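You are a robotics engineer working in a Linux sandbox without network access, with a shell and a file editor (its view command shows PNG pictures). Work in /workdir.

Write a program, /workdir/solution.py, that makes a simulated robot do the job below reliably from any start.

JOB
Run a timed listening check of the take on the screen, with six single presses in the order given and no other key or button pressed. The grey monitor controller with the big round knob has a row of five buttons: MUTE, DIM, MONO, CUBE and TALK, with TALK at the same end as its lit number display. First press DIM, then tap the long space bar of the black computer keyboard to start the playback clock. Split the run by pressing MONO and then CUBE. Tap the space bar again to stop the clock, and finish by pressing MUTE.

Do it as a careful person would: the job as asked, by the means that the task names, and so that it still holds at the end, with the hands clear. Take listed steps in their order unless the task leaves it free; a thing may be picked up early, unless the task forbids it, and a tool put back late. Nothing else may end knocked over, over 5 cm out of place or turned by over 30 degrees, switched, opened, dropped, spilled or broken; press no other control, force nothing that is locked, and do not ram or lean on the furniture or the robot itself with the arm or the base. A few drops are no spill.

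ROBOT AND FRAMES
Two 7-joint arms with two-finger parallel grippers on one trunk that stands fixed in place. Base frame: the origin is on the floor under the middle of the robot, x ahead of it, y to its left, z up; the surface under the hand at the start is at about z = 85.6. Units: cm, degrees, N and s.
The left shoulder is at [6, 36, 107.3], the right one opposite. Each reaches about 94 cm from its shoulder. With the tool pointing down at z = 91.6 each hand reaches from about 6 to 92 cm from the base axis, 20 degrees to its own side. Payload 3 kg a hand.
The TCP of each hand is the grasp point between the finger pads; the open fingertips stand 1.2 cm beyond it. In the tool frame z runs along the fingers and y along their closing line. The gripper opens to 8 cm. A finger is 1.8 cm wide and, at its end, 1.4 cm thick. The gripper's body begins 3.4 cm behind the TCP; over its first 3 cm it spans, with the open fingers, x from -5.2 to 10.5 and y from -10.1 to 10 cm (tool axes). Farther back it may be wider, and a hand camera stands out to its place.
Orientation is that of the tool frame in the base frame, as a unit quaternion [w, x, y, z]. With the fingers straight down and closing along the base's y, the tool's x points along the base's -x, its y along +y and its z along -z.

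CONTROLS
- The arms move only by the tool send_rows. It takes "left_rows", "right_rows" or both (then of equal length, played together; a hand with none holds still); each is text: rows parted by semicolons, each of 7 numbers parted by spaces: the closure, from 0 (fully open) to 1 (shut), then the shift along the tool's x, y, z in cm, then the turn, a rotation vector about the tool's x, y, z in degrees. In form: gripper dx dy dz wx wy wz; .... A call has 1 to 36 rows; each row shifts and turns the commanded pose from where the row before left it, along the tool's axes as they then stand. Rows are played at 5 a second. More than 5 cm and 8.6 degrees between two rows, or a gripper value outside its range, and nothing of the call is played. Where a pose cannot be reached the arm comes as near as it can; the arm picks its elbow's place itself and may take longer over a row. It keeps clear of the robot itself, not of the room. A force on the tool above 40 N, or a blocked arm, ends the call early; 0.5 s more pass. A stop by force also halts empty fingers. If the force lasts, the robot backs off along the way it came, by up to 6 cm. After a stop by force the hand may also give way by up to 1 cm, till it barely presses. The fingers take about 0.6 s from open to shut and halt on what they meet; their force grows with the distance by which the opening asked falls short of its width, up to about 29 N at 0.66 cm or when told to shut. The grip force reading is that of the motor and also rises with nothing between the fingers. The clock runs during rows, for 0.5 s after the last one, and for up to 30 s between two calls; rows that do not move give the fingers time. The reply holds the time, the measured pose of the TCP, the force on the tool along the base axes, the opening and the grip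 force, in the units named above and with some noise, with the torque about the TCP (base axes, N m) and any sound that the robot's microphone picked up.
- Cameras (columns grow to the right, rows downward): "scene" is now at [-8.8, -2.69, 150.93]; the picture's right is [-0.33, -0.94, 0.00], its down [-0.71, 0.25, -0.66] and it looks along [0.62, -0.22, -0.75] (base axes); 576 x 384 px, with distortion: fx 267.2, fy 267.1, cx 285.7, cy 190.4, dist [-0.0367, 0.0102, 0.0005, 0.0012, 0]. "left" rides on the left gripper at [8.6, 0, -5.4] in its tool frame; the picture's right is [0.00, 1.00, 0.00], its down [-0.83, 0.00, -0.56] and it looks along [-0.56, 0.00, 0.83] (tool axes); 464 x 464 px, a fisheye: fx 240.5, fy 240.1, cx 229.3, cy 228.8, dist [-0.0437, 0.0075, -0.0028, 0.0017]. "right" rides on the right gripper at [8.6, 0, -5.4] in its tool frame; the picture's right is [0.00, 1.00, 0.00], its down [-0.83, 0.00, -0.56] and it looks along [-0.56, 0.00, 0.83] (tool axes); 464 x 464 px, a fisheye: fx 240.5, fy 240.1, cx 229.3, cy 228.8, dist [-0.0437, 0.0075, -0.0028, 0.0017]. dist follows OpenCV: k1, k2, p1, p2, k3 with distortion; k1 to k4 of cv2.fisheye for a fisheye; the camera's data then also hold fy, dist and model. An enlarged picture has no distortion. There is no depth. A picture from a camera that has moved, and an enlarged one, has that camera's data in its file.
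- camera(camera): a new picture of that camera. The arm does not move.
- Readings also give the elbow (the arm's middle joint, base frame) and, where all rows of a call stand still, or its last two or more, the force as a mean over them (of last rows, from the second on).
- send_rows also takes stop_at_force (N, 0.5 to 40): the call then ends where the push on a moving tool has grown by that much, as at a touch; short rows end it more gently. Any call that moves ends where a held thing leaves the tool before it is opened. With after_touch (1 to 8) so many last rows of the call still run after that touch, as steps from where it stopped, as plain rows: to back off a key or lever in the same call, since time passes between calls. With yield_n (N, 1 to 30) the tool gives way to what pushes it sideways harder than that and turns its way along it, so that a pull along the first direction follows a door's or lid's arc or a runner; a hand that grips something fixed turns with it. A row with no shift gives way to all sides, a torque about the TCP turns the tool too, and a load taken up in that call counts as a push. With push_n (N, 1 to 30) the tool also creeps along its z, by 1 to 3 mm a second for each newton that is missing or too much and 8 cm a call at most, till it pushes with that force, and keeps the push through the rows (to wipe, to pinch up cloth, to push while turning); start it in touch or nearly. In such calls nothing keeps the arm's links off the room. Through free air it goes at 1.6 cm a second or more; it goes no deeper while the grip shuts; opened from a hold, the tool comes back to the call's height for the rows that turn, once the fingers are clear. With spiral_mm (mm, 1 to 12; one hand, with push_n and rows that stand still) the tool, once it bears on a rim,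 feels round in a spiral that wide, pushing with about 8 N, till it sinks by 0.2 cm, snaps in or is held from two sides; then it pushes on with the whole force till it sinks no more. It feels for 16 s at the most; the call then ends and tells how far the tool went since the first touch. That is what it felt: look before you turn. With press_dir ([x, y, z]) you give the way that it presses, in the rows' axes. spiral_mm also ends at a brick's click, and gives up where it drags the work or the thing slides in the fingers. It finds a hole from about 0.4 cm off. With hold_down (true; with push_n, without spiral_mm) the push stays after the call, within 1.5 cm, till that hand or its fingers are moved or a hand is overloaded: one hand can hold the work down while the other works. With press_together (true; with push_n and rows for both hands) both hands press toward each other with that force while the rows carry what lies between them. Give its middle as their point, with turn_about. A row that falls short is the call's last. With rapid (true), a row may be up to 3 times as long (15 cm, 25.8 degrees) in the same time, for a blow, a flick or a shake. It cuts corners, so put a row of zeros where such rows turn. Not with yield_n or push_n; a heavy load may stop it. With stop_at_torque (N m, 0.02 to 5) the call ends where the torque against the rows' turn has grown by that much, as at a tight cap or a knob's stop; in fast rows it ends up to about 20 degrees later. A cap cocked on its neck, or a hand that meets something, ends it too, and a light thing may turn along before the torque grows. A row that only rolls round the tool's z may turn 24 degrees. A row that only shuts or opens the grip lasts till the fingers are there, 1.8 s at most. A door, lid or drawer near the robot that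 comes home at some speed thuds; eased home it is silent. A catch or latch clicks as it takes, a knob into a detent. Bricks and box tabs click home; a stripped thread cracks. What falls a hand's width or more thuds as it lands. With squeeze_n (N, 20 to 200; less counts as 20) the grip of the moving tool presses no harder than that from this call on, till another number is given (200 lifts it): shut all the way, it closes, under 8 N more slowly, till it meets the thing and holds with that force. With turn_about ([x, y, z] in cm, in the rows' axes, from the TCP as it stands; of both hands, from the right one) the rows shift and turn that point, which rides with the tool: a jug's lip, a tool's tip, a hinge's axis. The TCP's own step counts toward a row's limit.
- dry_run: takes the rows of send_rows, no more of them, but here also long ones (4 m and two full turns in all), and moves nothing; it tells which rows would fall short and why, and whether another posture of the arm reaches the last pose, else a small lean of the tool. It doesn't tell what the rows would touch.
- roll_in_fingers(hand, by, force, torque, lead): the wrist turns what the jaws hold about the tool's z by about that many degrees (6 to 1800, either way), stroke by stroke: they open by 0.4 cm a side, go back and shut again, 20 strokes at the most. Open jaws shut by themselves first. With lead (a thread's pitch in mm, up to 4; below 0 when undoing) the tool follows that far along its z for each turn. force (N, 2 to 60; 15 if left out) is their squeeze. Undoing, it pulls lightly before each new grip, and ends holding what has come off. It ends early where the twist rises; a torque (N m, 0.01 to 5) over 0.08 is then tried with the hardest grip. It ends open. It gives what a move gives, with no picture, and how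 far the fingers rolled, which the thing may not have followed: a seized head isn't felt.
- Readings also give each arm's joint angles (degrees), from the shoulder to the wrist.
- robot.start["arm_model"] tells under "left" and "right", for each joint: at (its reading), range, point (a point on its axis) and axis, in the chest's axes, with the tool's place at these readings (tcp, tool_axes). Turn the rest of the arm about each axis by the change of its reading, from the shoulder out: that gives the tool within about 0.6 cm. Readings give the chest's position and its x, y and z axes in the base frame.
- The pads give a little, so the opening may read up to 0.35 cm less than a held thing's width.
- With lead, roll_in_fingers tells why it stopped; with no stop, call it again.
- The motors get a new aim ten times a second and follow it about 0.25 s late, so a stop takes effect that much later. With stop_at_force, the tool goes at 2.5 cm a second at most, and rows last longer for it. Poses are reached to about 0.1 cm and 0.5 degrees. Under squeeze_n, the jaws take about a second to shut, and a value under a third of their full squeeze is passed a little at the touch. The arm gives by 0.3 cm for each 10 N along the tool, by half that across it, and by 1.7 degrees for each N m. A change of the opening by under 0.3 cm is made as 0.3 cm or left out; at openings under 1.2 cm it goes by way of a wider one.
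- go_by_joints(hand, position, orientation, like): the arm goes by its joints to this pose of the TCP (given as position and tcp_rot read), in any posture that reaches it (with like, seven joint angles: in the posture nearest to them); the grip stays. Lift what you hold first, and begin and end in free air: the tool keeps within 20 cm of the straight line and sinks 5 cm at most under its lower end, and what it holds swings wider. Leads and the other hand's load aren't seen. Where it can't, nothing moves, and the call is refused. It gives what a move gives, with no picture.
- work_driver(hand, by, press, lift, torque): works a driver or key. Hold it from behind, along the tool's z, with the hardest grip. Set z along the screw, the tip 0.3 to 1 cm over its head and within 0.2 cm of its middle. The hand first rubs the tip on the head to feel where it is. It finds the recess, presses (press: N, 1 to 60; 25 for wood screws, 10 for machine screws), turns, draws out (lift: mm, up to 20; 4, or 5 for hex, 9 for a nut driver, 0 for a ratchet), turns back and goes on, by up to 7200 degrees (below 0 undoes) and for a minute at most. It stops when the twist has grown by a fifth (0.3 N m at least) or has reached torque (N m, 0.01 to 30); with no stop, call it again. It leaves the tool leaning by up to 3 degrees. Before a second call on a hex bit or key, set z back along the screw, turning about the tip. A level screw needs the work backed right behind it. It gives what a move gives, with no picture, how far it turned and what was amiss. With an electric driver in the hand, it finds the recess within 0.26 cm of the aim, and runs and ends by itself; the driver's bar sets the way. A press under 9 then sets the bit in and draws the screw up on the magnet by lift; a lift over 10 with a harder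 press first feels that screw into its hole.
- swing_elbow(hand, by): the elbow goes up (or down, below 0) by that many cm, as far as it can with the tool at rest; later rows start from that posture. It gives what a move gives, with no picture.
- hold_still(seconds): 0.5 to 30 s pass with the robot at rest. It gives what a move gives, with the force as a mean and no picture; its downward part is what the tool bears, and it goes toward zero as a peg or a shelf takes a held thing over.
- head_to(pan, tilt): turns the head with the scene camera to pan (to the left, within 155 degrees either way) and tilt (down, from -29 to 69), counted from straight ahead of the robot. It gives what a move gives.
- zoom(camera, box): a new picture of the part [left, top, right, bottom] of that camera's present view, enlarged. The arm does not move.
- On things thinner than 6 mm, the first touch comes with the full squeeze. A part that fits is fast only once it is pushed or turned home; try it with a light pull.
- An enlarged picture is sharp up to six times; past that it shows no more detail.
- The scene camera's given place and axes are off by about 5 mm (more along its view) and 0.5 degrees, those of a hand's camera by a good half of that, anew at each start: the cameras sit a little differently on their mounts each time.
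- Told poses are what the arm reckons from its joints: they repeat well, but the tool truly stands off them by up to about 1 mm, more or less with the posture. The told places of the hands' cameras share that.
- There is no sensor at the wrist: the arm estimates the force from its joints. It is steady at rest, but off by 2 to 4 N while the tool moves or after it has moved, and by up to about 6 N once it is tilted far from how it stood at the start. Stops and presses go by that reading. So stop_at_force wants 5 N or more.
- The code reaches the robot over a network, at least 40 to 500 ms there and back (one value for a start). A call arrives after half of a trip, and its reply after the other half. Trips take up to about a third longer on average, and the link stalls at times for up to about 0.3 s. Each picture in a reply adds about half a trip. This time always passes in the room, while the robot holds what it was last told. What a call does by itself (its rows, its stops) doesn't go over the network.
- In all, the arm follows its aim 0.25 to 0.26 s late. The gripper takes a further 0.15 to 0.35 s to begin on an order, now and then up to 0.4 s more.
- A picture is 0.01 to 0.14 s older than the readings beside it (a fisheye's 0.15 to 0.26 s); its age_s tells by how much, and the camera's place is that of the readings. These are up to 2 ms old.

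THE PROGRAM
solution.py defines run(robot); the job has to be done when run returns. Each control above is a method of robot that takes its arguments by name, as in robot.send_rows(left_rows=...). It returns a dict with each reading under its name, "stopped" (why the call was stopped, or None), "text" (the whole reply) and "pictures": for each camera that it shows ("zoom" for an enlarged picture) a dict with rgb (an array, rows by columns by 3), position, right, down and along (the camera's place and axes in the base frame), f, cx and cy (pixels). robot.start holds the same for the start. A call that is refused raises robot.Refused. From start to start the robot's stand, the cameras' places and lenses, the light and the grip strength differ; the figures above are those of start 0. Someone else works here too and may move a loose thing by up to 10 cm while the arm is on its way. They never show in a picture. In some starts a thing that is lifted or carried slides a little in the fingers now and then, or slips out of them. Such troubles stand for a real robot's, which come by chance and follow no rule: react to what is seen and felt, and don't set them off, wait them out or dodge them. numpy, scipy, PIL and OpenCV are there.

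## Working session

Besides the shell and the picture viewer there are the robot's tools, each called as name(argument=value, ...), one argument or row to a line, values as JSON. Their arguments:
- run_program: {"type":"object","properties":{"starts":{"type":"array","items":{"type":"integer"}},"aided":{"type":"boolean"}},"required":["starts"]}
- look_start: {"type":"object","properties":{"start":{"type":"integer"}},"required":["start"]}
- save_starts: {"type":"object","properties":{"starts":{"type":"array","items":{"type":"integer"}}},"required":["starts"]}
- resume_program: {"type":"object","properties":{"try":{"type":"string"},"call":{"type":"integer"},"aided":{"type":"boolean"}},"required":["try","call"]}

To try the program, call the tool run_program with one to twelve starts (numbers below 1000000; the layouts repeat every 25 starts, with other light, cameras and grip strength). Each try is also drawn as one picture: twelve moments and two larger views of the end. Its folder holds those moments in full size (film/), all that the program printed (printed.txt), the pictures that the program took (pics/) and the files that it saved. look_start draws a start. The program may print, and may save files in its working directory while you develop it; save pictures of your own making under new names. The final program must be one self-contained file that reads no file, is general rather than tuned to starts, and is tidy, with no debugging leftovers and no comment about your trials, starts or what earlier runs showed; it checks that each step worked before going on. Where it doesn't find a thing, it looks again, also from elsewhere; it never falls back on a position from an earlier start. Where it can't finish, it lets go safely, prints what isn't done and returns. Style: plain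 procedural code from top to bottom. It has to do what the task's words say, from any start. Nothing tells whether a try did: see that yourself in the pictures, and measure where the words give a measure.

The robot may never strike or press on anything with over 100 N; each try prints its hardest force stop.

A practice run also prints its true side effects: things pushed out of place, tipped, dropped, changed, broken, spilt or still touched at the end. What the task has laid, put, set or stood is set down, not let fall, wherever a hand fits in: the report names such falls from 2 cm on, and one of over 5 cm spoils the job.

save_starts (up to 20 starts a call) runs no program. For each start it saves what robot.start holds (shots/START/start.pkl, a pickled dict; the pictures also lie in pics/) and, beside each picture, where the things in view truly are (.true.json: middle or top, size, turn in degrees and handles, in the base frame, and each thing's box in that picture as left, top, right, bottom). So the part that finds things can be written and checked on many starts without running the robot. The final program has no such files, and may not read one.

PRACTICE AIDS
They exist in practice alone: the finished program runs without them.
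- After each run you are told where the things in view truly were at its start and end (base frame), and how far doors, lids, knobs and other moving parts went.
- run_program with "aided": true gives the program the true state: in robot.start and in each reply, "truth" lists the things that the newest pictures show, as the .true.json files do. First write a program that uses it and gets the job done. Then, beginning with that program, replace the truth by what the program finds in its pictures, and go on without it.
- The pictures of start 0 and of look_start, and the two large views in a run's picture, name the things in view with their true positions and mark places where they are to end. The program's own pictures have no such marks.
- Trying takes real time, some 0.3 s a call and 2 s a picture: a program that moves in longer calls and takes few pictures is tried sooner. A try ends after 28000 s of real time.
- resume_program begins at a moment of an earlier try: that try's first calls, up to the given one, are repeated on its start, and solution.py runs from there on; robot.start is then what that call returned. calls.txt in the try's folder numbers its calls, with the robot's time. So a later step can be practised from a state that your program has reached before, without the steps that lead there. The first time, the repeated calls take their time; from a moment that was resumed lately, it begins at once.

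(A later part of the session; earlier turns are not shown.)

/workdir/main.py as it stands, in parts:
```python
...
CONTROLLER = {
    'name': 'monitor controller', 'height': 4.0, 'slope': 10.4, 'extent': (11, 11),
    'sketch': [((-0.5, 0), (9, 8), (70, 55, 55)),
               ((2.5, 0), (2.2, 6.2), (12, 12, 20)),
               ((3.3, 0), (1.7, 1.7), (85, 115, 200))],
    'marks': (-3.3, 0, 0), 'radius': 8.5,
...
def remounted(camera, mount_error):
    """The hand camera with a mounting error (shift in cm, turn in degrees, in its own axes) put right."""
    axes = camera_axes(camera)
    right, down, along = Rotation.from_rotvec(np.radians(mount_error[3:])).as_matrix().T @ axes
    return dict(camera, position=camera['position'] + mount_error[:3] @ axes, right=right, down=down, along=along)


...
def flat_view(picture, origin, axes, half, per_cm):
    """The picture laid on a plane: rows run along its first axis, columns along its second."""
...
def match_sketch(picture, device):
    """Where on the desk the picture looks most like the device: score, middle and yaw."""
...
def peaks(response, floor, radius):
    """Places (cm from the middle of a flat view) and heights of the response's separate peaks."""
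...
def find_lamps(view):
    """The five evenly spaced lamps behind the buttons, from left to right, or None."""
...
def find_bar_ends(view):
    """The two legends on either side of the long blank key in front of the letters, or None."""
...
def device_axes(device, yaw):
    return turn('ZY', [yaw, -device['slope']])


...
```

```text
truly, at the end (base frame, cm): dim button middle [36.7, 11.3, 89.4], slid to -0.0 (shut 0.0, open 0.2); Space key middle [53.7, -19.0, 87.3], slid to -0.0 (shut 0.0, open 0.3); mono button middle [36.7, 8.9, 89.4], slid to -0.0 (shut 0.0, open 0.2); cube button middle [36.7, 6.5, 89.4], slid to -0.0 (shut 0.0, open 0.2); mute button middle [36.7, 13.7, 89.4], slid to -0.0 (shut 0.0, open 0.2); main volume knob middle [42.9, 9.3, 91.2], turned to -68.0 degrees (shut -135.0, open 135.0); talk button middle [36.7, 4.1, 89.4], slid to -0.0 (shut 0.0, open 0.2); monitor controller middle [42.1, 8.9, 88.5], turned -90.0 degrees; pick tin middle [42.5, 24.5, 86.7], turned -90.0 degrees; spare valve middle [51.3, 37.7, 91.7], turned -86.0 degrees; guitar pick middle [39.0, 51.7, 85.7], turned 10.0 degrees; front valve middle [60.5, 49.3, 94.7], turned -90.0 degrees; valve stand middle [51.5, 35.0, 87.0], turned -86.0 degrees; Ctrl key middle [53.4, -7.3, 87.3], slid to -0.0 (shut 0.0, open 0.3); Fn key middle [53.4, -9.6, 87.3], slid to -0.0 (shut 0.0, open 0.3); Shift key middle [55.3, -8.1, 87.3], slid to -0.0 (shut 0.0, open 0.3)
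truly, parts that move: dim button slides from 0 (shut) to 2 (open) mm: -0 at the start, -0 to 1 on the way, -0 at the end; Space key slides from 0 (shut) to 3 (open) mm: -0 at the start, -0 to 1.6 on the way, -0 at the end; mono button slides from 0 (shut) to 2 (open) mm: -0 at the start, -0 to 0.8 on the way, -0 at the end; cube button slides from 0 (shut) to 2 (open) mm: -0 at the start, -0 to 0.8 on the way, -0 at the end; mute button slides from 0 (shut) to 2 (open) mm: -0 at the start, -0 to 1 on the way, -0 at the end; upper equaliser input knob turns from -135 (shut) to 135 (open) degrees: 0 at the start, 0 to 0 on the way, 0 at the end; upper equaliser line button slides from 0 (shut) to 2 (open) mm: -0 at the start, -0 to -0 on the way, -0 at the end; upper equaliser phase button slides from 0 (shut) to 2 (open) mm: -0 at the start, -0 to -0 on the way, -0 at the end
DIM 36.2 click None [ 0.02 -0.02 -0.09] | space bar 67.2 click None [-0.02  0.05 -0.16] | MONO 83.7 click None [-0.    0.   -0.04] | CUBE 98.9 click None [-0.04 -0.   -0.06] | space bar 117.8 click None [-0.02  0.02 -0.18] | MUTE 135.9 click None [-0.01  0.01 -0.07] | Pressed in order: DIM, space bar, MONO, CUBE, space bar, MUTE.
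{'keyboard': [53.73, -19.03, 87.65], 'monitor controller': [38.31, 8.89, 89.56]}

start 23: the program ran to its end; ended at 142 s after 144 calls; force stops 0; side effects: none; picture: runs/019_start23/film.png
truly, at the start (base frame, cm): dim button middle [36.7, 11.3, 89.4], slid to -0.0 (shut 0.0, open 0.2); Space key middle [53.7, -19.0, 87.3], slid to -0.0 (shut 0.0, open 0.3); mono button middle [36.7, 8.9, 89.4], slid to -0.0 (shut 0.0, open 0.2); cube button middle [36.7, 6.5, 89.4], slid to -0.0 (shut 0.0, open 0.2); mute button middle [36.7, 13.7, 89.4], slid to -0.0 (shut 0.0, open 0.2); upper equaliser gain knob middle [74.5, -18.7, 109.5], turned to -68.0 degrees (shut -135.0, open 135.0); upper equaliser low knob middle [74.5, -22.7, 109.4], turned to 0.0 degrees (shut -135.0, open 135.0); lower equaliser gain knob middle [74.5, -18.7, 105.1], turned to 0.0 degrees (shut -135.0, open 135.0); upper equaliser phase button middle [75.2, -15.2, 108.8], slid to -0.0 (shut 0.0, open 0.2); lower equaliser low knob middle [74.5, -22.7, 105.1], turned to 68.0 degrees (shut -135.0, open 135.0); upper equaliser mid knob middle [74.5, -26.7, 109.4], turned to 0.0 degrees (shut -135.0, open 135.0); upper equaliser line button middle [75.2, -13.5, 108.8], slid to -0.0 (shut 0.0, open 0.2); upper equaliser input knob middle [74.5, -10.5, 109.4], turned to 0.0 degrees (shut -135.0, open 135.0); lower equaliser phase button middle [75.2, -15.2, 104.6], slid to -0.0 (shut 0.0, open 0.2); lower equaliser mid knob middle [74.5, -26.7, 105.1], turned to 0.0 degrees (shut -135.0, open 135.0); lower equaliser line button middle [75.2, -13.5, 104.6], slid to -0.0 (shut 0.0, open 0.2)
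truly, at the end (base frame, cm): dim button middle [36.7, 11.3, 89.4], slid to -0.0 (shut 0.0, open 0.2); Space key middle [53.7, -19.0, 87.3], slid to -0.0 (shut 0.0, open 0.3); mono button middle [36.7, 8.9, 89.4], slid to -0.0 (shut 0.0, open 0.2); cube button middle [36.7, 6.5, 89.4], slid to -0.0 (shut 0.0, open 0.2); mute button middle [36.7, 13.7, 89.4], slid to -0.0 (shut 0.0, open 0.2); main volume knob middle [42.8, 9.3, 91.2], turned to -68.0 degrees (shut -135.0, open 135.0); talk button middle [36.7, 4.1, 89.4], slid to -0.0 (shut 0.0, open 0.2); monitor controller middle [42.1, 8.9, 88.5], turned -90.0 degrees; pick tin middle [42.5, 24.5, 86.7], turned -90.0 degrees; spare valve middle [51.3, 37.7, 91.7], turned -86.0 degrees; guitar pick middle [39.0, 51.7, 85.7], turned 10.0 degrees; front valve middle [60.5, 49.3, 94.7], turned -90.0 degrees; valve stand middle [51.5, 35.0, 87.0], turned -86.0 degrees; Ctrl key middle [53.4, -7.3, 87.3], slid to -0.0 (shut 0.0, open 0.3); Fn key middle [53.4, -9.6, 87.3], slid to -0.0 (shut 0.0, open 0.3); valve amplifier volume knob middle [62.5, 44.7, 88.4], turned to -135.0 degrees (shut -135.0, open 135.0)
truly, parts that move: dim button slides from 0 (shut) to 2 (open) mm: -0 at the start, -0 to 1 on the way, -0 at the end; Space key slides from 0 (shut) to 3 (open) mm: -0 at the start, -0 to 1.4 on the way, -0 at the end; mono button slides from 0 (shut) to 2 (open) mm: -0 at the start, -0 to 0.8 on the way, -0 at the end; cube button slides from 0 (shut) to 2 (open) mm: -0 at the start, -0 to 1.1 on the way, -0 at the end; mute button slides from 0 (shut) to 2 (open) mm: -0 at the start, -0 to 1.1 on the way, -0 at the end; upper equaliser gain knob turns from -135 (shut) to 135 (open) degrees: -68 at the start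, -68 to -68 on the way, -68 at the end; upper equaliser low knob turns from -135 (shut) to 135 (open) degrees: 0 at the start, 0 to 0 on the way, 0 at the end; lower equaliser gain knob turns from -135 (shut) to 135 (open) degrees: 0 at the start, 0 to 0 on the way, 0 at the end
DIM 34.4 click None [ 0.01 -0.05 -0.09] | space bar 74.5 click None [-0.02 -0.07 -0.11] | MONO 90.3 click None [ 0.03  0.03 -0.04] | CUBE 104.8 click None [ 0.04  0.03 -0.06] | space bar 122.0 click None [ 0.02  0.02 -0.11] | MUTE 139.3 click None [ 0.09  0.05 -0.07] | Pressed in order: DIM, space bar, MONO, CUBE, space bar, MUTE.
{'keyboard': [53.59, -19.13, 87.62], 'monitor controller': [38.14, 8.8, 89.5]}
```

```bash
cd /workdir && cat main.py && cat dev.py && ls runs | tail -30
```

```text
"""Timed listening check: DIM, space bar, MONO, CUBE, space bar, MUTE, all with the right hand."""
import cv2
import numpy as np
from scipy.optimize import least_squares
from scipy.spatial.distance import cdist
from scipy.spatial.transform import Rotation

PRESSES = ['DIM', 'space bar', 'MONO', 'CUBE', 'space bar', 'MUTE']
BUTTONS = ['MUTE', 'DIM', 'MONO', 'CUBE', 'TALK']

DESK_Z = 85.6
UP = np.array([0., 0., 1.])
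PARKED = {'left': (38, 48, 116), 'right': (40, -35, 118)}
GRIP = 0.65
FINGER_THICKNESS = 1.4
FINGERTIP = 1.2
LOOK_HEIGHT = 12
HOVER = 2.5
CREEP_FROM = 0.3
CREEP_TO = 0.55
CREEP_STEP = 0.04
PER_CM = 24

# Each device is described in its own axes: x away from its user, y to the user's left.
#   sketch: patches (middle, half size, colour) seen from above, within half size `extent`
#   marks:  where the middle of its marks lies: the five lamps, or the legends beside the bar
#   views:  hand attitudes (yaw, lean) to measure from; the last one is also for pressing
CONTROLLER = {
    'name': 'monitor controller', 'height': 4.0, 'slope': 10.4, 'extent': (11, 11),
    'sketch': [((-0.5, 0), (9, 8), (70, 55, 55)),
               ((2.5, 0), (2.2, 6.2), (12, 12, 20)),
               ((3.3, 0), (1.7, 1.7), (85, 115, 200))],
    'marks': (-3.3, 0, 0), 'radius': 8.5,
    'views': [(0, 0), (0, 25), (0, -25), (90, 25), (90, 0)]}
KEYBOARD = {
    'name': 'keyboard', 'height': 2.0, 'slope': 0, 'extent': (9.5, 24),
    'sketch': [((0, 0), (7, 21.5), (15, 13, 22))],
    'marks': (-4.0, 7.5, 0), 'radius': 10,
    'views': [(0, 18), (0, -18), (0, 0)]}
DESK_COLOUR = (115, 95, 70)
LAMP_ROW_LENGTH = 9.6
BUTTON_FROM_LAMP = (-1.5, 0, 0.04)
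DISPLAY_BEHIND_LAMP = 4.7

state = {}


class Unfinished(Exception):
    pass


# ---------------------------------------------------------------- moving

def turn(axes, degrees):
    return Rotation.from_euler(axes, degrees, degrees=True).as_matrix()


def pointing_down(yaw, lean=0):
    return turn('ZX', [yaw, lean]) @ np.diag([-1., 1., -1.])


def pose(reply, hand='right'):
    w, x, y, z = reply[hand + '_tcp_rot']
    return np.array(reply[hand + '_position'], float), Rotation.from_quat([x, y, z, w]).as_matrix()


def send(robot, steps, hand='right'):
    """Play steps of (shift, turn) and tell whether a click was heard."""
    rows = '; '.join(' '.join('%.2f' % value for value in (GRIP, *step)) for step in steps)
    state['reply'] = robot.send_rows(**{hand + '_rows': rows})
    return 'click' in (state['reply'].get('heard') or '')


def move(robot, goal, attitude, hand='right', stride=4.0):
    """Go straight to a pose and come to rest there."""
    position, rotation = pose(state['reply'], hand)
    shift = goal - position
    twist = Rotation.from_matrix(rotation.T @ attitude).as_rotvec()
    count = int(max(np.linalg.norm(shift) / stride, np.degrees(np.linalg.norm(twist)) / 8)) + 1
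    steps = []
    for i in range(count):
        axes = rotation @ Rotation.from_rotvec(twist * i / count).as_matrix()
        steps.append([*(shift @ axes / count), *np.degrees(twist / count)])
    clicked = send(robot, steps + [np.zeros(6)], hand)
    if state['reply']['stopped']:
        raise Unfinished('the %s arm was stopped: %s' % (hand, state['reply']['stopped']))
    return clicked


def park(robot, hand):
    move(robot, np.array(PARKED[hand], float), pointing_down(0), hand)


# ---------------------------------------------------------------- cameras

def camera_axes(camera):
    return np.array([camera['right'], camera['down'], camera['along']], float)


def project(camera, points):
    local = (np.reshape(points, (-1, 3)) - camera['position']) @ camera_axes(camera).T
    xy = local[:, :2] / np.maximum(local[:, 2:], 1e-3)
    r = np.maximum(np.linalg.norm(xy, axis=1, keepdims=True), 1e-9)
    k = camera.get('dist')
    if camera.get('model') == 'fisheye':
        angle = np.arctan(r)
        xy *= angle / r * (1 + k[0] * angle**2 + k[1] * angle**4 + k[2] * angle**6 + k[3] * angle**8)
    elif k is not None:
        xy *= 1 + k[0] * r**2 + k[1] * r**4
    return xy * [camera['f'], camera.get('fy', camera['f'])] + [camera['cx'], camera['cy']]


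def remounted(camera, mount_error):
    """The hand camera with a mounting error (shift in cm, turn in degrees, in its own axes) put right."""
    axes = camera_axes(camera)
    right, down, along = Rotation.from_rotvec(np.radians(mount_error[3:])).as_matrix().T @ axes
    return dict(camera, position=camera['position'] + mount_error[:3] @ axes, right=right, down=down, along=along)


def close_up(robot, point, radius):
    """An enlarged picture from the right hand's camera of what lies within a radius of a point."""
    first = robot.start['pictures']['right']
    (was_at, was_turned), (position, rotation) = pose(robot.start), pose(state['reply'])
    carry = rotation @ was_turned.T
    camera = dict(first, **{axis: carry @ first[axis] for axis in ('right', 'down', 'along')})
    camera['position'] = position + carry @ (first['position'] - was_at)
    camera = remounted(camera, state['mount_error'])
    middle = project(camera, point)[0]
    half = camera['f'] * np.arctan2(radius, np.linalg.norm(point - camera['position']))
    box = np.clip(np.round([*(middle - half), *(middle + half)]), 0, len(first['rgb']) - 1)
    return robot.zoom(camera='right', box=[int(edge) for edge in box])['pictures']['zoom']


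def flat_view(picture, origin, axes, half, per_cm):
    """The picture laid on a plane: rows run along its first axis, columns along its second."""
    a, b = (np.arange(-round(h * per_cm), round(h * per_cm) + 1) / per_cm for h in half)
    points = origin + a[:, None, None] * axes[:, 0] + b[None, :, None] * axes[:, 1]
    pixels = project(picture, points).reshape(len(a), len(b), 2).astype(np.float32)
    return cv2.remap(picture['rgb'].astype(np.float32), pixels, None, cv2.INTER_LINEAR,
                     borderMode=cv2.BORDER_REPLICATE)


def triangulate(sightings, mount_error):
    """Where the marks are that several pictures show, and by how much each ray misses its mark."""
    eyes, across = [], []
    for picture, pixels in sightings:
        camera = remounted(picture, mount_error)
        rays = np.c_[(pixels - [camera['cx'], camera['cy']]) / camera['f'], np.ones(len(pixels))]
        rays = rays @ camera_axes(camera) / np.linalg.norm(rays, axis=1, keepdims=True)
        eyes.append(camera['position'])
        across.append(np.eye(3) - rays[:, :, None] * rays[:, None, :])
    eyes, across = np.array(eyes)[:, None, :, None], np.array(across)
    points = np.linalg.solve(across.sum(0), (across @ eyes).sum(0))
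    return points[..., 0], (across @ (points - eyes)).ravel()


def fit_mount_error(sightings):
    """The likeliest mounting error with which the rays meet in a lamp row of the right length."""
    def misfit(error):
        lamps, misses = triangulate(sightings, error)
        stretch = np.linalg.norm(lamps[0] - lamps[-1]) - LAMP_ROW_LENGTH
        return np.r_[misses / 0.05, stretch / 0.02, error / [0.25, 0.25, 0.5, 0.4, 0.4, 0.4]]

    return least_squares(misfit, np.zeros(6)).x


# ---------------------------------------------------------------- finding the devices

def match_sketch(picture, device):
    """Where on the desk the picture looks most like the device: score, middle and yaw."""
    def tones(rgb):
        logs = np.log(rgb + 15)
        return 3 * logs - 2 * logs.mean(2, keepdims=True)

    per_cm, reach = 2, 75
    rows, columns = (round(h * per_cm) for h in device['extent'])
    grid = np.stack(np.mgrid[-rows:rows + 1, -columns:columns + 1], -1) / per_cm
    sketch = np.full((*grid.shape[:2], 3), DESK_COLOUR, np.float32)
    for middle, half, colour in device['sketch']:
        sketch[(abs(grid - middle) <= half).all(-1)] = colour
    origin = np.array([50, 0, DESK_Z + device['height']])
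    desk = tones(flat_view(picture, origin, np.eye(3), (reach, reach), per_cm))
    matches = []
    for yaw in range(-60, 61, 5):
        spin = cv2.getRotationMatrix2D((reach * per_cm, reach * per_cm), -yaw, 1)
        view = cv2.warpAffine(desk, spin, desk.shape[:2], borderMode=cv2.BORDER_REPLICATE)
        scores = cv2.matchTemplate(view, tones(sketch), cv2.TM_CCOEFF_NORMED)
        corner = np.unravel_index(scores.argmax(), scores.shape)
        offset = np.add(corner, (rows, columns)) / per_cm - reach
        matches.append((scores.max(), origin + turn('z', yaw)[:, :2] @ offset, yaw))
    return max(matches, key=lambda match: match[0])


def find_on_desk(robot, device):
    """Rough middle and yaw of the device's marks, from the head's camera."""
    park(robot, 'right')
    for pan, tilt in [(-5, 48), (-30, 45), (25, 45), (0, 62), (0, 35)]:
        robot.head_to(pan=pan, tilt=tilt)
        score, middle, yaw = match_sketch(robot.camera(camera='scene')['pictures']['scene'], device)
        if score > 0.57:
            return middle + turn('z', yaw) @ device['marks'], yaw
    raise Unfinished('the %s was not found on the desk' % device['name'])


def peaks(response, floor, radius):
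    """Places (cm from the middle of a flat view) and heights of the response's separate peaks."""
    n = round(radius * PER_CM)
    highest = cv2.dilate(response, np.ones((2 * n + 1, 2 * n + 1), np.uint8))
    inner = np.zeros(response.shape, bool)
    inner[n:-n, n:-n] = True
    grid = np.stack(np.mgrid[-n:n + 1, -n:n + 1], -1)
    places, heights = [], []
    for i, j in np.argwhere(inner & (response == highest) & (response > floor)):
        weight = np.maximum(response[i - n:i + n + 1, j - n:j + n + 1] - response[i, j] / 2, 0)
        places.append((i, j) + np.tensordot(weight, grid, 2) / weight.sum())
        heights.append(response[i, j])
    return (np.reshape(places, (-1, 2)) - (np.array(response.shape) - 1) / 2) / PER_CM, np.array(heights)


def pairs_across(places, shortest, longest):
    """Pairs of places (left one first) that lie side by side at such a distance."""
    span = places[:, None] - places[None, :]
    length = np.linalg.norm(span, axis=2)
    return np.argwhere((length > shortest) & (length < longest) & (span[..., 1] > 0.95 * length))


def find_lamps(view):
    """The five evenly spaced lamps behind the buttons, from left to right, or None."""
    light = cv2.GaussianBlur(np.log(view[..., 1] + 15), (0, 0), 0.05 * PER_CM)
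    distance = np.hypot(*np.mgrid[-PER_CM // 2:PER_CM // 2 + 1, -PER_CM // 2:PER_CM // 2 + 1]) / PER_CM
    ring = ((distance > 0.36) & (distance < 0.48)).astype(np.uint8)
    places, heights = peaks(light - cv2.dilate(light, ring), 0.06, 0.3)
    rows = []
    for left, right in pairs_across(places, 0.88 * LAMP_ROW_LENGTH, 1.12 * LAMP_ROW_LENGTH):
        gaps = cdist(np.linspace(places[left], places[right], len(BUTTONS)), places)
        if gaps.min(1).max() < 0.12:
            rows.append(gaps.argmin(1))
    return places[max(rows, key=lambda row: heights[row].sum())] if rows else None


def find_bar_ends(view):
    """The two legends on either side of the long blank key in front of the letters, or None."""
    light = np.log(view.mean(2) + 15)
    strokes = cv2.morphologyEx(light, cv2.MORPH_TOPHAT, np.ones((PER_CM // 2 + 1,) * 2, np.uint8))
    print_density = cv2.GaussianBlur(np.maximum(strokes - 0.35, 0), (0, 0), 0.22 * PER_CM)
    places, heights = peaks(print_density, 0.02, 0.6)
    bars = []
    for left, right in pairs_across(places, 12, 16.5):
        middle = (places[left] + places[right]) / 2
        half = np.linalg.norm(places[left] - middle)
        side = (places[left] - middle) / half
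        behind, beside = (places - middle) @ [side[1], -side[0]], abs((places - middle) @ side)
        on_bar = (behind > -2.2) & (behind < 1.0) & (beside < half - 1)
        letters = (behind > 1.5) & (behind < 2.8) & (beside < half)
        neighbours = (abs(behind) < 0.4) & (abs(beside - half - 2.3) < 0.6)
        strength = min(heights[left], heights[right])
        if letters.sum() >= 5 and neighbours.sum() >= 2 and not (heights[on_bar] > 0.5 * strength).any():
            bars.append((strength, places[[left, right]]))
    return max(bars, key=lambda bar: bar[0])[1] if bars else None


def device_axes(device, yaw):
    return turn('ZY', [yaw, -device['slope']])


def middle_and_yaw(marks):
    side = marks[0] - marks[-1]
    side *= np.sign(side[1])
    return marks.mean(0), np.degrees(np.arctan2(-side[0], side[1]))


def sight_marks(robot, device, middle, yaw, view):
    """Look at the device from one attitude: the picture, and the marks on their expected plane or None."""
    axes = device_axes(device, yaw)
    target = middle + 2 * axes[:, 0]
    attitude = pointing_down(yaw + view[0], view[1])
    move(robot, target - LOOK_HEIGHT * attitude[:, 2], attitude)
    picture = close_up(robot, target, device['radius'])
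    flat = flat_view(remounted(picture, state['mount_error']), middle, axes, (6, device['radius'] + 3), PER_CM)
    places = find_lamps(flat) if device is CONTROLLER else find_bar_ends(flat)
    return picture, None if places is None else middle + places @ axes[:, :2].T


def display_side(pictures, lamps):
    """Above zero if the lit blue-green digits are behind the first lamp, below zero if behind the last."""
    axes = device_axes(CONTROLLER, middle_and_yaw(lamps)[1])
    leads = []
    for picture in pictures:
        first, last = (flat_view(remounted(picture, state['mount_error']), lamp + DISPLAY_BEHIND_LAMP * axes[:, 0],
                                 axes, (0.8, 0.9), PER_CM) for lamp in lamps[[0, -1]])
        leads.append(np.percentile(first[..., 1] - first[..., 0], 95) - np.percentile(last[..., 1] - last[..., 0], 95))
    return np.median(leads)


def measure(robot, device):
    """Find the device and triangulate its marks, or None. The lamps also calibrate the hand's camera."""
    middle, yaw = find_on_desk(robot, device)
    sightings = []
    for view in device['views']:
        picture, marks = sight_marks(robot, device, middle, yaw, view)
        if marks is not None:
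            sightings.append((picture, project(remounted(picture, state['mount_error']), marks)))
    if len(sightings) < len(device['views']) - 1:
        return None
    mount_error = fit_mount_error(sightings) if device is CONTROLLER else state['mount_error']
    marks, misses = triangulate(sightings, mount_error)
    if abs(misses).max() > 0.2:
        return None
    if device is CONTROLLER:
        state['mount_error'] = mount_error
        side = display_side([picture for picture, _ in sightings], marks)
        if abs(side) < 6:
            return None
        state['buttons'] = BUTTONS if side < 0 else BUTTONS[::-1]
    return marks


def go_over(robot, device):
    """Bring the hand over the device and return its marks as they are now, measuring anew if it has moved."""
    known = state.get(device['name'])
    for _ in range(5):
        if known is None:
            known = measure(robot, device)
        if known is not None:
            _, marks = sight_marks(robot, device, *middle_and_yaw(known), device['views'][-1])
            if marks is not None and abs(marks - known).max() < 0.3:
                state[device['name']] = known
                return marks
        known = None
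    raise Unfinished('the %s could not be measured' % device['name'])


# ---------------------------------------------------------------- reading lamps and screen

def lamp_is_lit(robot, lamp):
    """A lit lamp has a halo: the panel is brighter right beside it than a little farther off."""
    picture = remounted(close_up(robot, lamp, 0.6), state['mount_error'])
    view = flat_view(picture, lamp, np.eye(3), (0.7, 0.7), 100)
    red, green = view[..., 0], cv2.GaussianBlur(view[..., 1], (0, 0), 1.5)
    middle = np.unravel_index(cv2.GaussianBlur(green[45:-45, 45:-45], (0, 0), 6).argmax(), green[45:-45, 45:-45].shape)
    middle = tuple(np.add(middle, 45))
    _, blobs = cv2.connectedComponents((green > 0.6 * np.median(green) + 0.4 * green[middle]).astype(np.uint8))
    distance = cv2.distanceTransform((blobs != blobs[middle]).astype(np.uint8), cv2.DIST_L2, 3)
    near, far = red[(distance > 2) & (distance < 6)], red[(distance > 15) & (distance < 22)]
    return far.size > 0 and np.median(near) > 1.12 * np.median(far)


def find_screen(robot):
    """A head pose that shows the whole blue screen, and the picture of its status lines."""
    for pan, tilt in [(-10, 10), (20, 10), (-40, 10), (-10, -10), (-10, 25)]:
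        robot.head_to(pan=pan, tilt=tilt)
        rgb = robot.camera(camera='scene')['pictures']['scene']['rgb']
        blue = (rgb[..., 2] > 60) & (rgb[..., 2] > 1.8 * rgb[..., :2].max(2))
        blue = cv2.morphologyEx(blue.astype(np.uint8), cv2.MORPH_CLOSE, np.ones((7, 7), np.uint8))
        for x, y, w, h, area in cv2.connectedComponentsWithStats(blue)[2][1:]:
            if area > 4000 and x > 0 and y > 0 and x + w < rgb.shape[1] and y + h < rgb.shape[0]:
                return pan, tilt, rgb[y + h // 12:y + h // 3, x + w // 6:x + w - w // 20, 0]
    raise Unfinished('the screen was not found')


def clock_runs(robot):
    """Whether the status lines differ from those that the screen showed before the first tap."""
    if 'screen' not in state:
        state['screen'] = find_screen(robot)
    pan, tilt, at_rest = state['screen']
    robot.head_to(pan=pan, tilt=tilt)
    red = robot.camera(camera='scene')['pictures']['scene']['rgb'][..., 0]
    return cv2.matchTemplate(red, at_rest, cv2.TM_CCOEFF_NORMED).max() < 0.72


# ---------------------------------------------------------------- pressing

def hover_over(robot, name):
    """Hold the hand just over a key. Returns the pose at which it would touch, and the key's lamp."""
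    if name in BUTTONS:
        # The hand stands across the row, so that the outer edge of one finger meets the button.
        lamps = go_over(robot, CONTROLLER)
        lamp, yaw = lamps[state['buttons'].index(name)], middle_and_yaw(lamps)[1]
        attitude = pointing_down(yaw + CONTROLLER['views'][-1][0])
        edge = (0, -state['reply']['right_grip_width'] / 2 - FINGER_THICKNESS, FINGERTIP)
        touch = lamp + turn('z', yaw) @ BUTTON_FROM_LAMP - attitude @ edge
    else:
        # Both fingertips meet the bar, a little in front of its middle to keep off the letters.
        middle, yaw = middle_and_yaw(go_over(robot, KEYBOARD))
        lamp, attitude = None, pointing_down(yaw)
        touch = middle + turn('z', yaw) @ (-0.45, 0, FINGERTIP)
    move(robot, touch + HOVER * UP, attitude)
    return touch, attitude, lamp


def stroke(robot, touch, attitude):
    """Sink in small steps until the key clicks, then lift at once so that it acts only one time."""
    clicked = move(robot, touch + CREEP_FROM * UP, attitude, stride=0.6)
    free_force = state['reply']['right_wrist_force'][2]
    for _ in range(30):
        reply = state['reply']
        depth = touch[2] - reply['right_position'][2]
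        if clicked or reply['stopped'] or depth > CREEP_TO or reply['right_wrist_force'][2] > free_force + 12:
            break
        clicked = send(robot, [(0, 0, CREEP_STEP, 0, 0, 0)])
    return move(robot, touch + HOVER * UP, attitude) or clicked


def switched_on(robot, lamp):
    return clock_runs(robot) if lamp is None else lamp_is_lit(robot, lamp)


def press_once(robot, name):
    """Press a key and see that its lamp, or the screen, has changed. Only a key that never acted is tried again."""
    touch, attitude, lamp = hover_over(robot, name)
    before = switched_on(robot, lamp)
    for _ in range(3):
        clicked = stroke(robot, touch, attitude)
        if switched_on(robot, lamp) != before:
            return
        touch, attitude, lamp = hover_over(robot, name)
        if switched_on(robot, lamp) != before:
            return
        if clicked:
            raise Unfinished('%s clicked, but nothing was seen to change' % name)
    raise Unfinished('%s did not respond' % name)


def run(robot):
    state.clear()
    state.update(reply=robot.start, mount_error=np.zeros(6))
    done = 0
    try:
        park(robot, 'left')
        for name in PRESSES:
            press_once(robot, name)
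            done += 1
        print('Pressed in order: %s.' % ', '.join(PRESSES))
    except (Unfinished, robot.Refused) as trouble:
        print('Stopped because %s. Not done: %s.' % (trouble, ', '.join(PRESSES[done:])))
    send(robot, [(0, 0, -3, 0, 0, 0)] * 5)

# ---- development only
import pickle, sys
LOG = []
plain_run = run
def run(robot):
    class P:
        def __getattr__(self, name):
            f = getattr(robot, name)
            if name not in ('zoom', 'camera', 'send_rows'):
                return f
            def g(**kw):
                r = f(**kw)
                fr = sys._getframe(1); names = []; loc = {}
                while fr:
                    names.append(fr.f_code.co_name)
                    for k in ('device', 'middle', 'yaw', 'view', 'lamp', 'touch', 'name'):
                        if k in fr.f_locals and fr.f_code.co_name not in ('close_up',):
                            loc.setdefault(k, fr.f_locals[k])
                    fr = fr.f_back
                if name == 'send_rows':
                    if r.get('heard') or r['stopped']:
                        print(loc.get('name'), r['time_s'], r.get('heard'), r['stopped'], (r['right_position'] - loc['touch']).round(2) if 'touch' in loc else '', end=' | ')
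                    return r
                tag = names[1] if names[0] == 'close_up' else names[0]
                if tag == 'sight_marks':
                    tag = 'kb' if loc['device'] is KEYBOARD else 'ctl'
                LOG.append(dict(loc, tag=tag, pic=list(r['pictures'].values())[0], err=state['mount_error'], t=state['reply']['time_s']))
                return r
            return g
    try:
        plain_run(P())
    finally:
        print({k: state[k].mean(0).round(2).tolist() for k in ('keyboard', 'monitor controller') if k in state})
        pickle.dump(dict(log=LOG, state={k: v for k, v in state.items() if k != 'reply'}), open('log.pkl', 'wb'))
015_start0
016_start10
016_start11
016_start12
016_start13
016_start2
016_start3
016_start4
016_start5
016_start6
016_start7
016_start8
016_start9
017_start10
017_start11
017_start12
017_start6
017_start7
017_start9
018_start9
019_start14
019_start15
019_start16
019_start17
019_start18
019_start19
019_start20
019_start21
019_start22
019_start23
```

```bash
cd /workdir && cat showlog.py && for s in 14 15 23; do ls runs/019_start$s; cat runs/019_start$s/printed.txt; done
```

```text
import sys,pickle,numpy as np
from PIL import Image, ImageDraw
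out,cols,size,tags=sys.argv[1],int(sys.argv[2]),int(sys.argv[3]),sys.argv[4].split(',')
ims=[]
for run in sys.argv[5:]:
    for e in pickle.load(open(run+'/log.pkl','rb'))['log']:
        if e['tag'] in tags:
            im=Image.fromarray(e['pic']['rgb']); s=size/im.size[0]
            im=im.resize((size,int(im.size[1]*s)),Image.LANCZOS)
            ImageDraw.Draw(im).text((3,3),run[5:]+' '+e['tag'],fill='yellow'); ims.append(im)
w=max(i.size[0] for i in ims);h=max(i.size[1] for i in ims)
M=Image.new('RGB',(w*cols,h*((len(ims)+cols-1)//cols)))
for i,im in enumerate(ims): M.paste(im,(i%cols*w,i//cols*h))
M.save(out)
calls.txt
film
film.png
log.pkl
pics
printed.txt
solution.py
DIM 41.2 click None [ 0.05  0.01 -0.1 ] | space bar 79.8 click None [ 0.07 -0.02 -0.15] | MONO 101.5 click None [ 0.06  0.02 -0.08] | CUBE 120.2 click None [ 0.08 -0.   -0.09] | space bar 142.9 click None [-0.02  0.04 -0.22] | MUTE 164.6 click None [ 0.04  0.06 -0.1 ] | Pressed in order: DIM, space bar, MONO, CUBE, space bar, MUTE.
{'keyboard': [53.56, -19.07, 87.68], 'monitor controller': [38.12, 8.8, 89.54]}
calls.txt
film
film.png
log.pkl
pics
printed.txt
solution.py
DIM 41.7 click None [ 0.04 -0.01 -0.06] | space bar 81.7 click None [ 0.02 -0.04 -0.24] | MONO 103.5 click None [ 0.04  0.01 -0.09] | CUBE 122.3 click None [ 0.08 -0.05 -0.07] | space bar 144.3 click None [ 0.02  0.04 -0.18] | MUTE 165.0 click None [ 0.02  0.02 -0.09] | Pressed in order: DIM, space bar, MONO, CUBE, space bar, MUTE.
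{'keyboard': [58.53, -19.05, 87.64], 'monitor controller': [43.1, 8.86, 89.47]}
calls.txt
film
film.png
log.pkl
pics
printed.txt
solution.py
DIM 34.4 click None [ 0.01 -0.05 -0.09] | space bar 74.5 click None [-0.02 -0.07 -0.11] | MONO 90.3 click None [ 0.03  0.03 -0.04] | CUBE 104.8 click None [ 0.04  0.03 -0.06] | space bar 122.0 click None [ 0.02  0.02 -0.11] | MUTE 139.3 click None [ 0.09  0.05 -0.07] | Pressed in order: DIM, space bar, MONO, CUBE, space bar, MUTE.
{'keyboard': [53.59, -19.13, 87.62], 'monitor controller': [38.14, 8.8, 89.5]}
```

View /workdir/runs/019_start23/film.png

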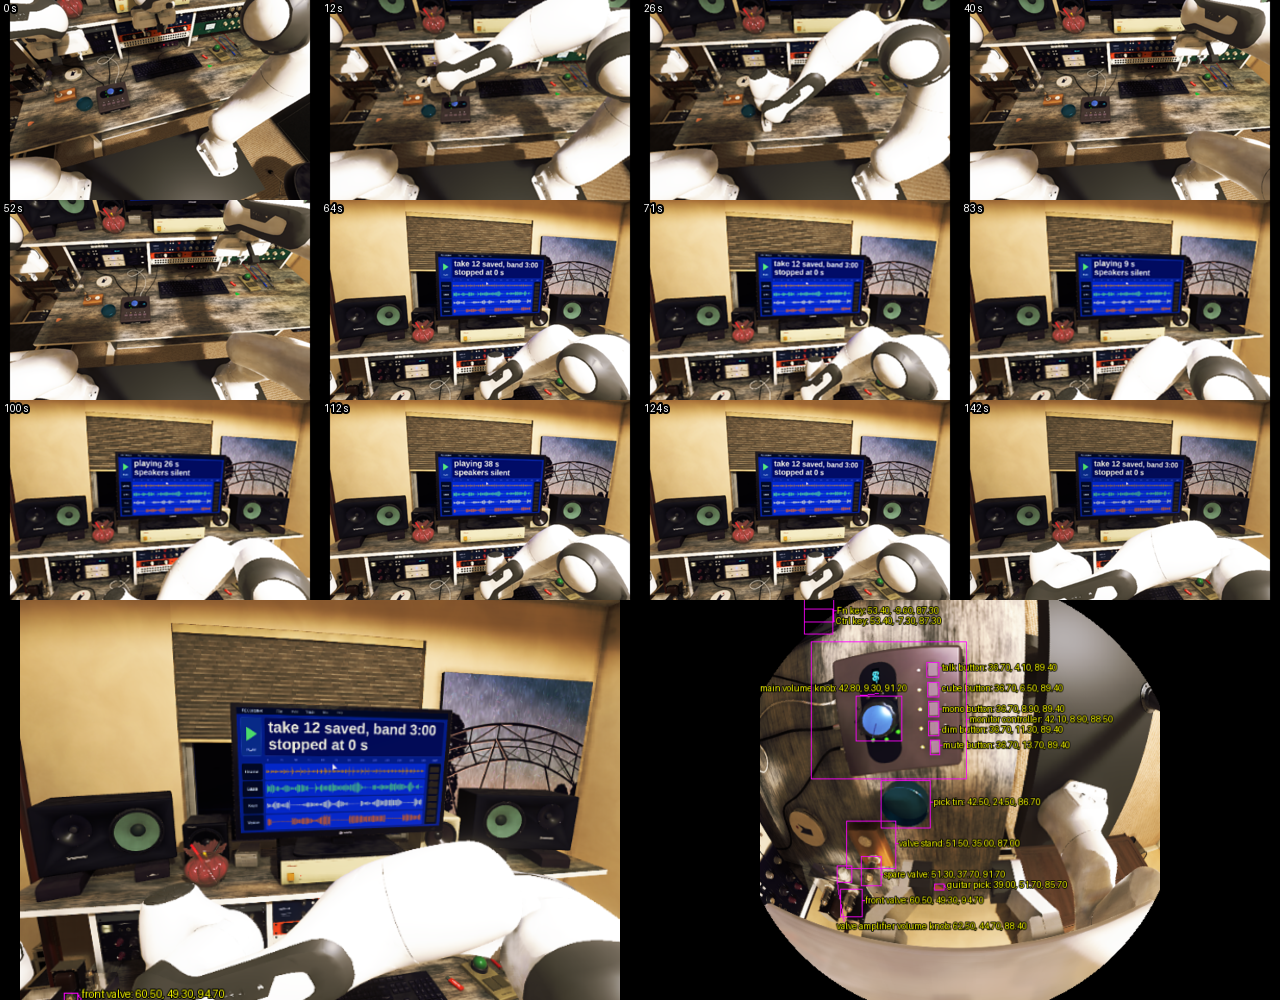

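```bash
cd /workdir && cat > margins.py <<'EOF'
import sys,pickle,glob,numpy as np,cv2,importlib
import main as M
def halo(e):
    lamp=e['lamp']
    picture = M.remounted(e['pic'], e['err'])
    view = M.flat_view(picture, lamp, np.eye(3), (0.7, 0.7), 100)
    red, green = view[..., 0], cv2.GaussianBlur(view[..., 1], (0, 0), 1.5)
    middle = np.unravel_index(cv2.GaussianBlur(green[45:-45, 45:-45], (0, 0), 6).argmax(), green[45:-45, 45:-45].shape)
    middle = tuple(np.add(middle, 45))
    _, blobs = cv2.connectedComponents((green > 0.6 * np.median(green) + 0.4 * green[middle]).astype(np.uint8))
    distance = cv2.distanceTransform((blobs != blobs[middle]).astype(np.uint8), cv2.DIST_L2, 3)
    near, far = red[(distance > 2) & (distance < 6)], red[(distance > 15) & (distance < 22)]
    return np.median(near)/np.median(far)
for run in sys.argv[1:]:
    d=pickle.load(open(run+'/log.pkl','rb'))
    out={'ctl':'','kb':'','lamp':[],'scr':[],'desk':[]}
    for e in d['log']:
        if e['tag'] in('ctl','kb'):
            dev=M.CONTROLLER if e['tag']=='ctl' else M.KEYBOARD
            axes=M.device_axes(dev,e['yaw'])
            flat=M.flat_view(M.remounted(e['pic'],e['err']),e['middle'],axes,(6,dev['radius']+3),M.PER_CM)
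            p=M.find_lamps(flat) if e['tag']=='ctl' else M.find_bar_ends(flat)
            out[e['tag']]+='x' if p is None else '.'
        elif e['tag']=='lamp_is_lit':
            out['lamp'].append(round(float(halo(e)),2))
        elif e['tag']=='clock_runs':
            red=e['pic']['rgb'][...,0]
            out['scr'].append(round(float(cv2.matchTemplate(red,d['state']['screen'][2],cv2.TM_CCOEFF_NORMED).max()),2))
        elif e['tag']=='find_on_desk':
            dev=M.CONTROLLER if e['device']['name']==M.CONTROLLER['name'] else M.KEYBOARD
            out['desk'].append(round(float(M.match_sketch(e['pic'],dev)[0]),2))
    print(run[5:],out)
EOF
python margins.py runs/018_start9 runs/019_start*
```

```text
018_start9 {'ctl': '.........', 'kb': '.....', 'lamp': [0.96, 1.3, 0.98, 1.3, 0.97, 1.29, 1.0, 1.32], 'scr': [1.0, 0.36, 0.37, 1.0], 'desk': [0.72, 0.78]}
019_start14 {'ctl': '.........', 'kb': '.....', 'lamp': [0.98, 1.38, 0.98, 1.36, 0.98, 1.34, 0.99, 1.38], 'scr': [1.0, 0.34, 0.35, 1.0], 'desk': [0.74, 0.81]}
019_start15 {'ctl': '.........', 'kb': '.x...', 'lamp': [0.99, 1.36, 0.98, 1.35, 0.99, 1.34, 1.0, 1.32], 'scr': [1.0, 0.43, 0.43, 1.0], 'desk': [0.73, 0.78]}
019_start16 {'ctl': '.........', 'kb': '.....', 'lamp': [0.99, 1.33, 0.98, 1.32, 0.96, 1.31, 0.99, 1.32], 'scr': [1.0, 0.36, 0.37, 1.0], 'desk': [0.74, 0.79]}
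019_start17 {'ctl': '.........', 'kb': '.....', 'lamp': [0.98, 1.34, 1.0, 1.34, 0.97, 1.36, 1.01, 1.33], 'scr': [1.0, 0.35, 0.37, 1.0], 'desk': [0.71, 0.76]}
019_start18 {'ctl': '.........', 'kb': '.....', 'lamp': [0.97, 1.36, 1.01, 1.33, 0.98, 1.32, 1.0, 1.36], 'scr': [1.0, 0.39, 0.39, 1.0], 'desk': [0.74, 0.8]}
019_start19 {'ctl': '.........', 'kb': '.....', 'lamp': [0.98, 1.35, 1.0, 1.33, 0.99, 1.31, 1.0, 1.36], 'scr': [1.0, 0.35, 0.36, 1.0], 'desk': [0.73, 0.8]}
019_start20 {'ctl': '.........', 'kb': '.x...', 'lamp': [0.99, 1.33, 0.98, 1.32, 0.97, 1.33, 0.98, 1.33], 'scr': [1.0, 0.33, 0.34, 1.0], 'desk': [0.74, 0.8]}
019_start21 {'ctl': '.........', 'kb': '.....', 'lamp': [0.98, 1.38, 0.99, 1.38, 0.99, 1.37, 0.99, 1.39], 'scr': [1.0, 0.37, 0.37, 1.0], 'desk': [0.74, 0.82]}
019_start22 {'ctl': '.........', 'kb': '.....', 'lamp': [0.98, 1.36, 0.99, 1.33, 0.98, 1.31, 0.99, 1.36], 'scr': [1.0, 0.38, 0.4, 1.0], 'desk': [0.74, 0.8]}
019_start23 {'ctl': '.........', 'kb': '.xx.x...', 'lamp': [0.98, 1.32, 0.99, 1.31, 1.01, 1.3, 1.0, 1.31], 'scr': [1.0, 0.42, 0.43, 1.0], 'desk': [0.74, 0.82, 0.82]}
```

```bash
cd /workdir && cat > kbdbg.py <<'EOF'
import sys,pickle,numpy as np,cv2
import main as M
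from PIL import Image, ImageDraw
ims=[]
for run in sys.argv[2:]:
    d=pickle.load(open(run+'/log.pkl','rb'))
    for e in d['log']:
        if e['tag']!='kb': continue
        dev=M.KEYBOARD
        axes=M.device_axes(dev,e['yaw'])
        flat=M.flat_view(M.remounted(e['pic'],e['err']),e['middle'],axes,(6,dev['radius']+3),M.PER_CM)
        p=M.find_bar_ends(flat)
        if p is not None: continue
        light = np.log(flat.mean(2) + 15)
        strokes = cv2.morphologyEx(light, cv2.MORPH_TOPHAT, np.ones((M.PER_CM // 2 + 1,) * 2, np.uint8))
        dens = cv2.GaussianBlur(np.maximum(strokes - 0.35, 0), (0, 0), 0.22 * M.PER_CM)
        places, heights = M.peaks(dens, 0.005, 0.6)
        im=Image.fromarray(np.clip(255*(flat/255)**0.6,0,255).astype(np.uint8)[::-1,::-1].copy())
        dr=ImageDraw.Draw(im)
        for pl,h in zip(places,heights):
            y=(im.size[1]-1)/2-pl[0]*M.PER_CM; x=(im.size[0]-1)/2-pl[1]*M.PER_CM
            dr.text((x-8,y+8),'%.3f'%h,fill='yellow' if h>0.02 else 'red')
        dr.text((3,3),run+' '+str(e['view']),fill='cyan')
        ims.append(im)
w,h=ims[0].size
Mo=Image.new('RGB',(w*2,h*((len(ims)+1)//2)))
for i,im in enumerate(ims): Mo.paste(im,(i%2*w,i//2*h))
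Mo.save(sys.argv[1])
EOF
python kbdbg.py dbg_kb1.png runs/019_start15 runs/019_start20 runs/019_start23
```

```text
(no output)
```

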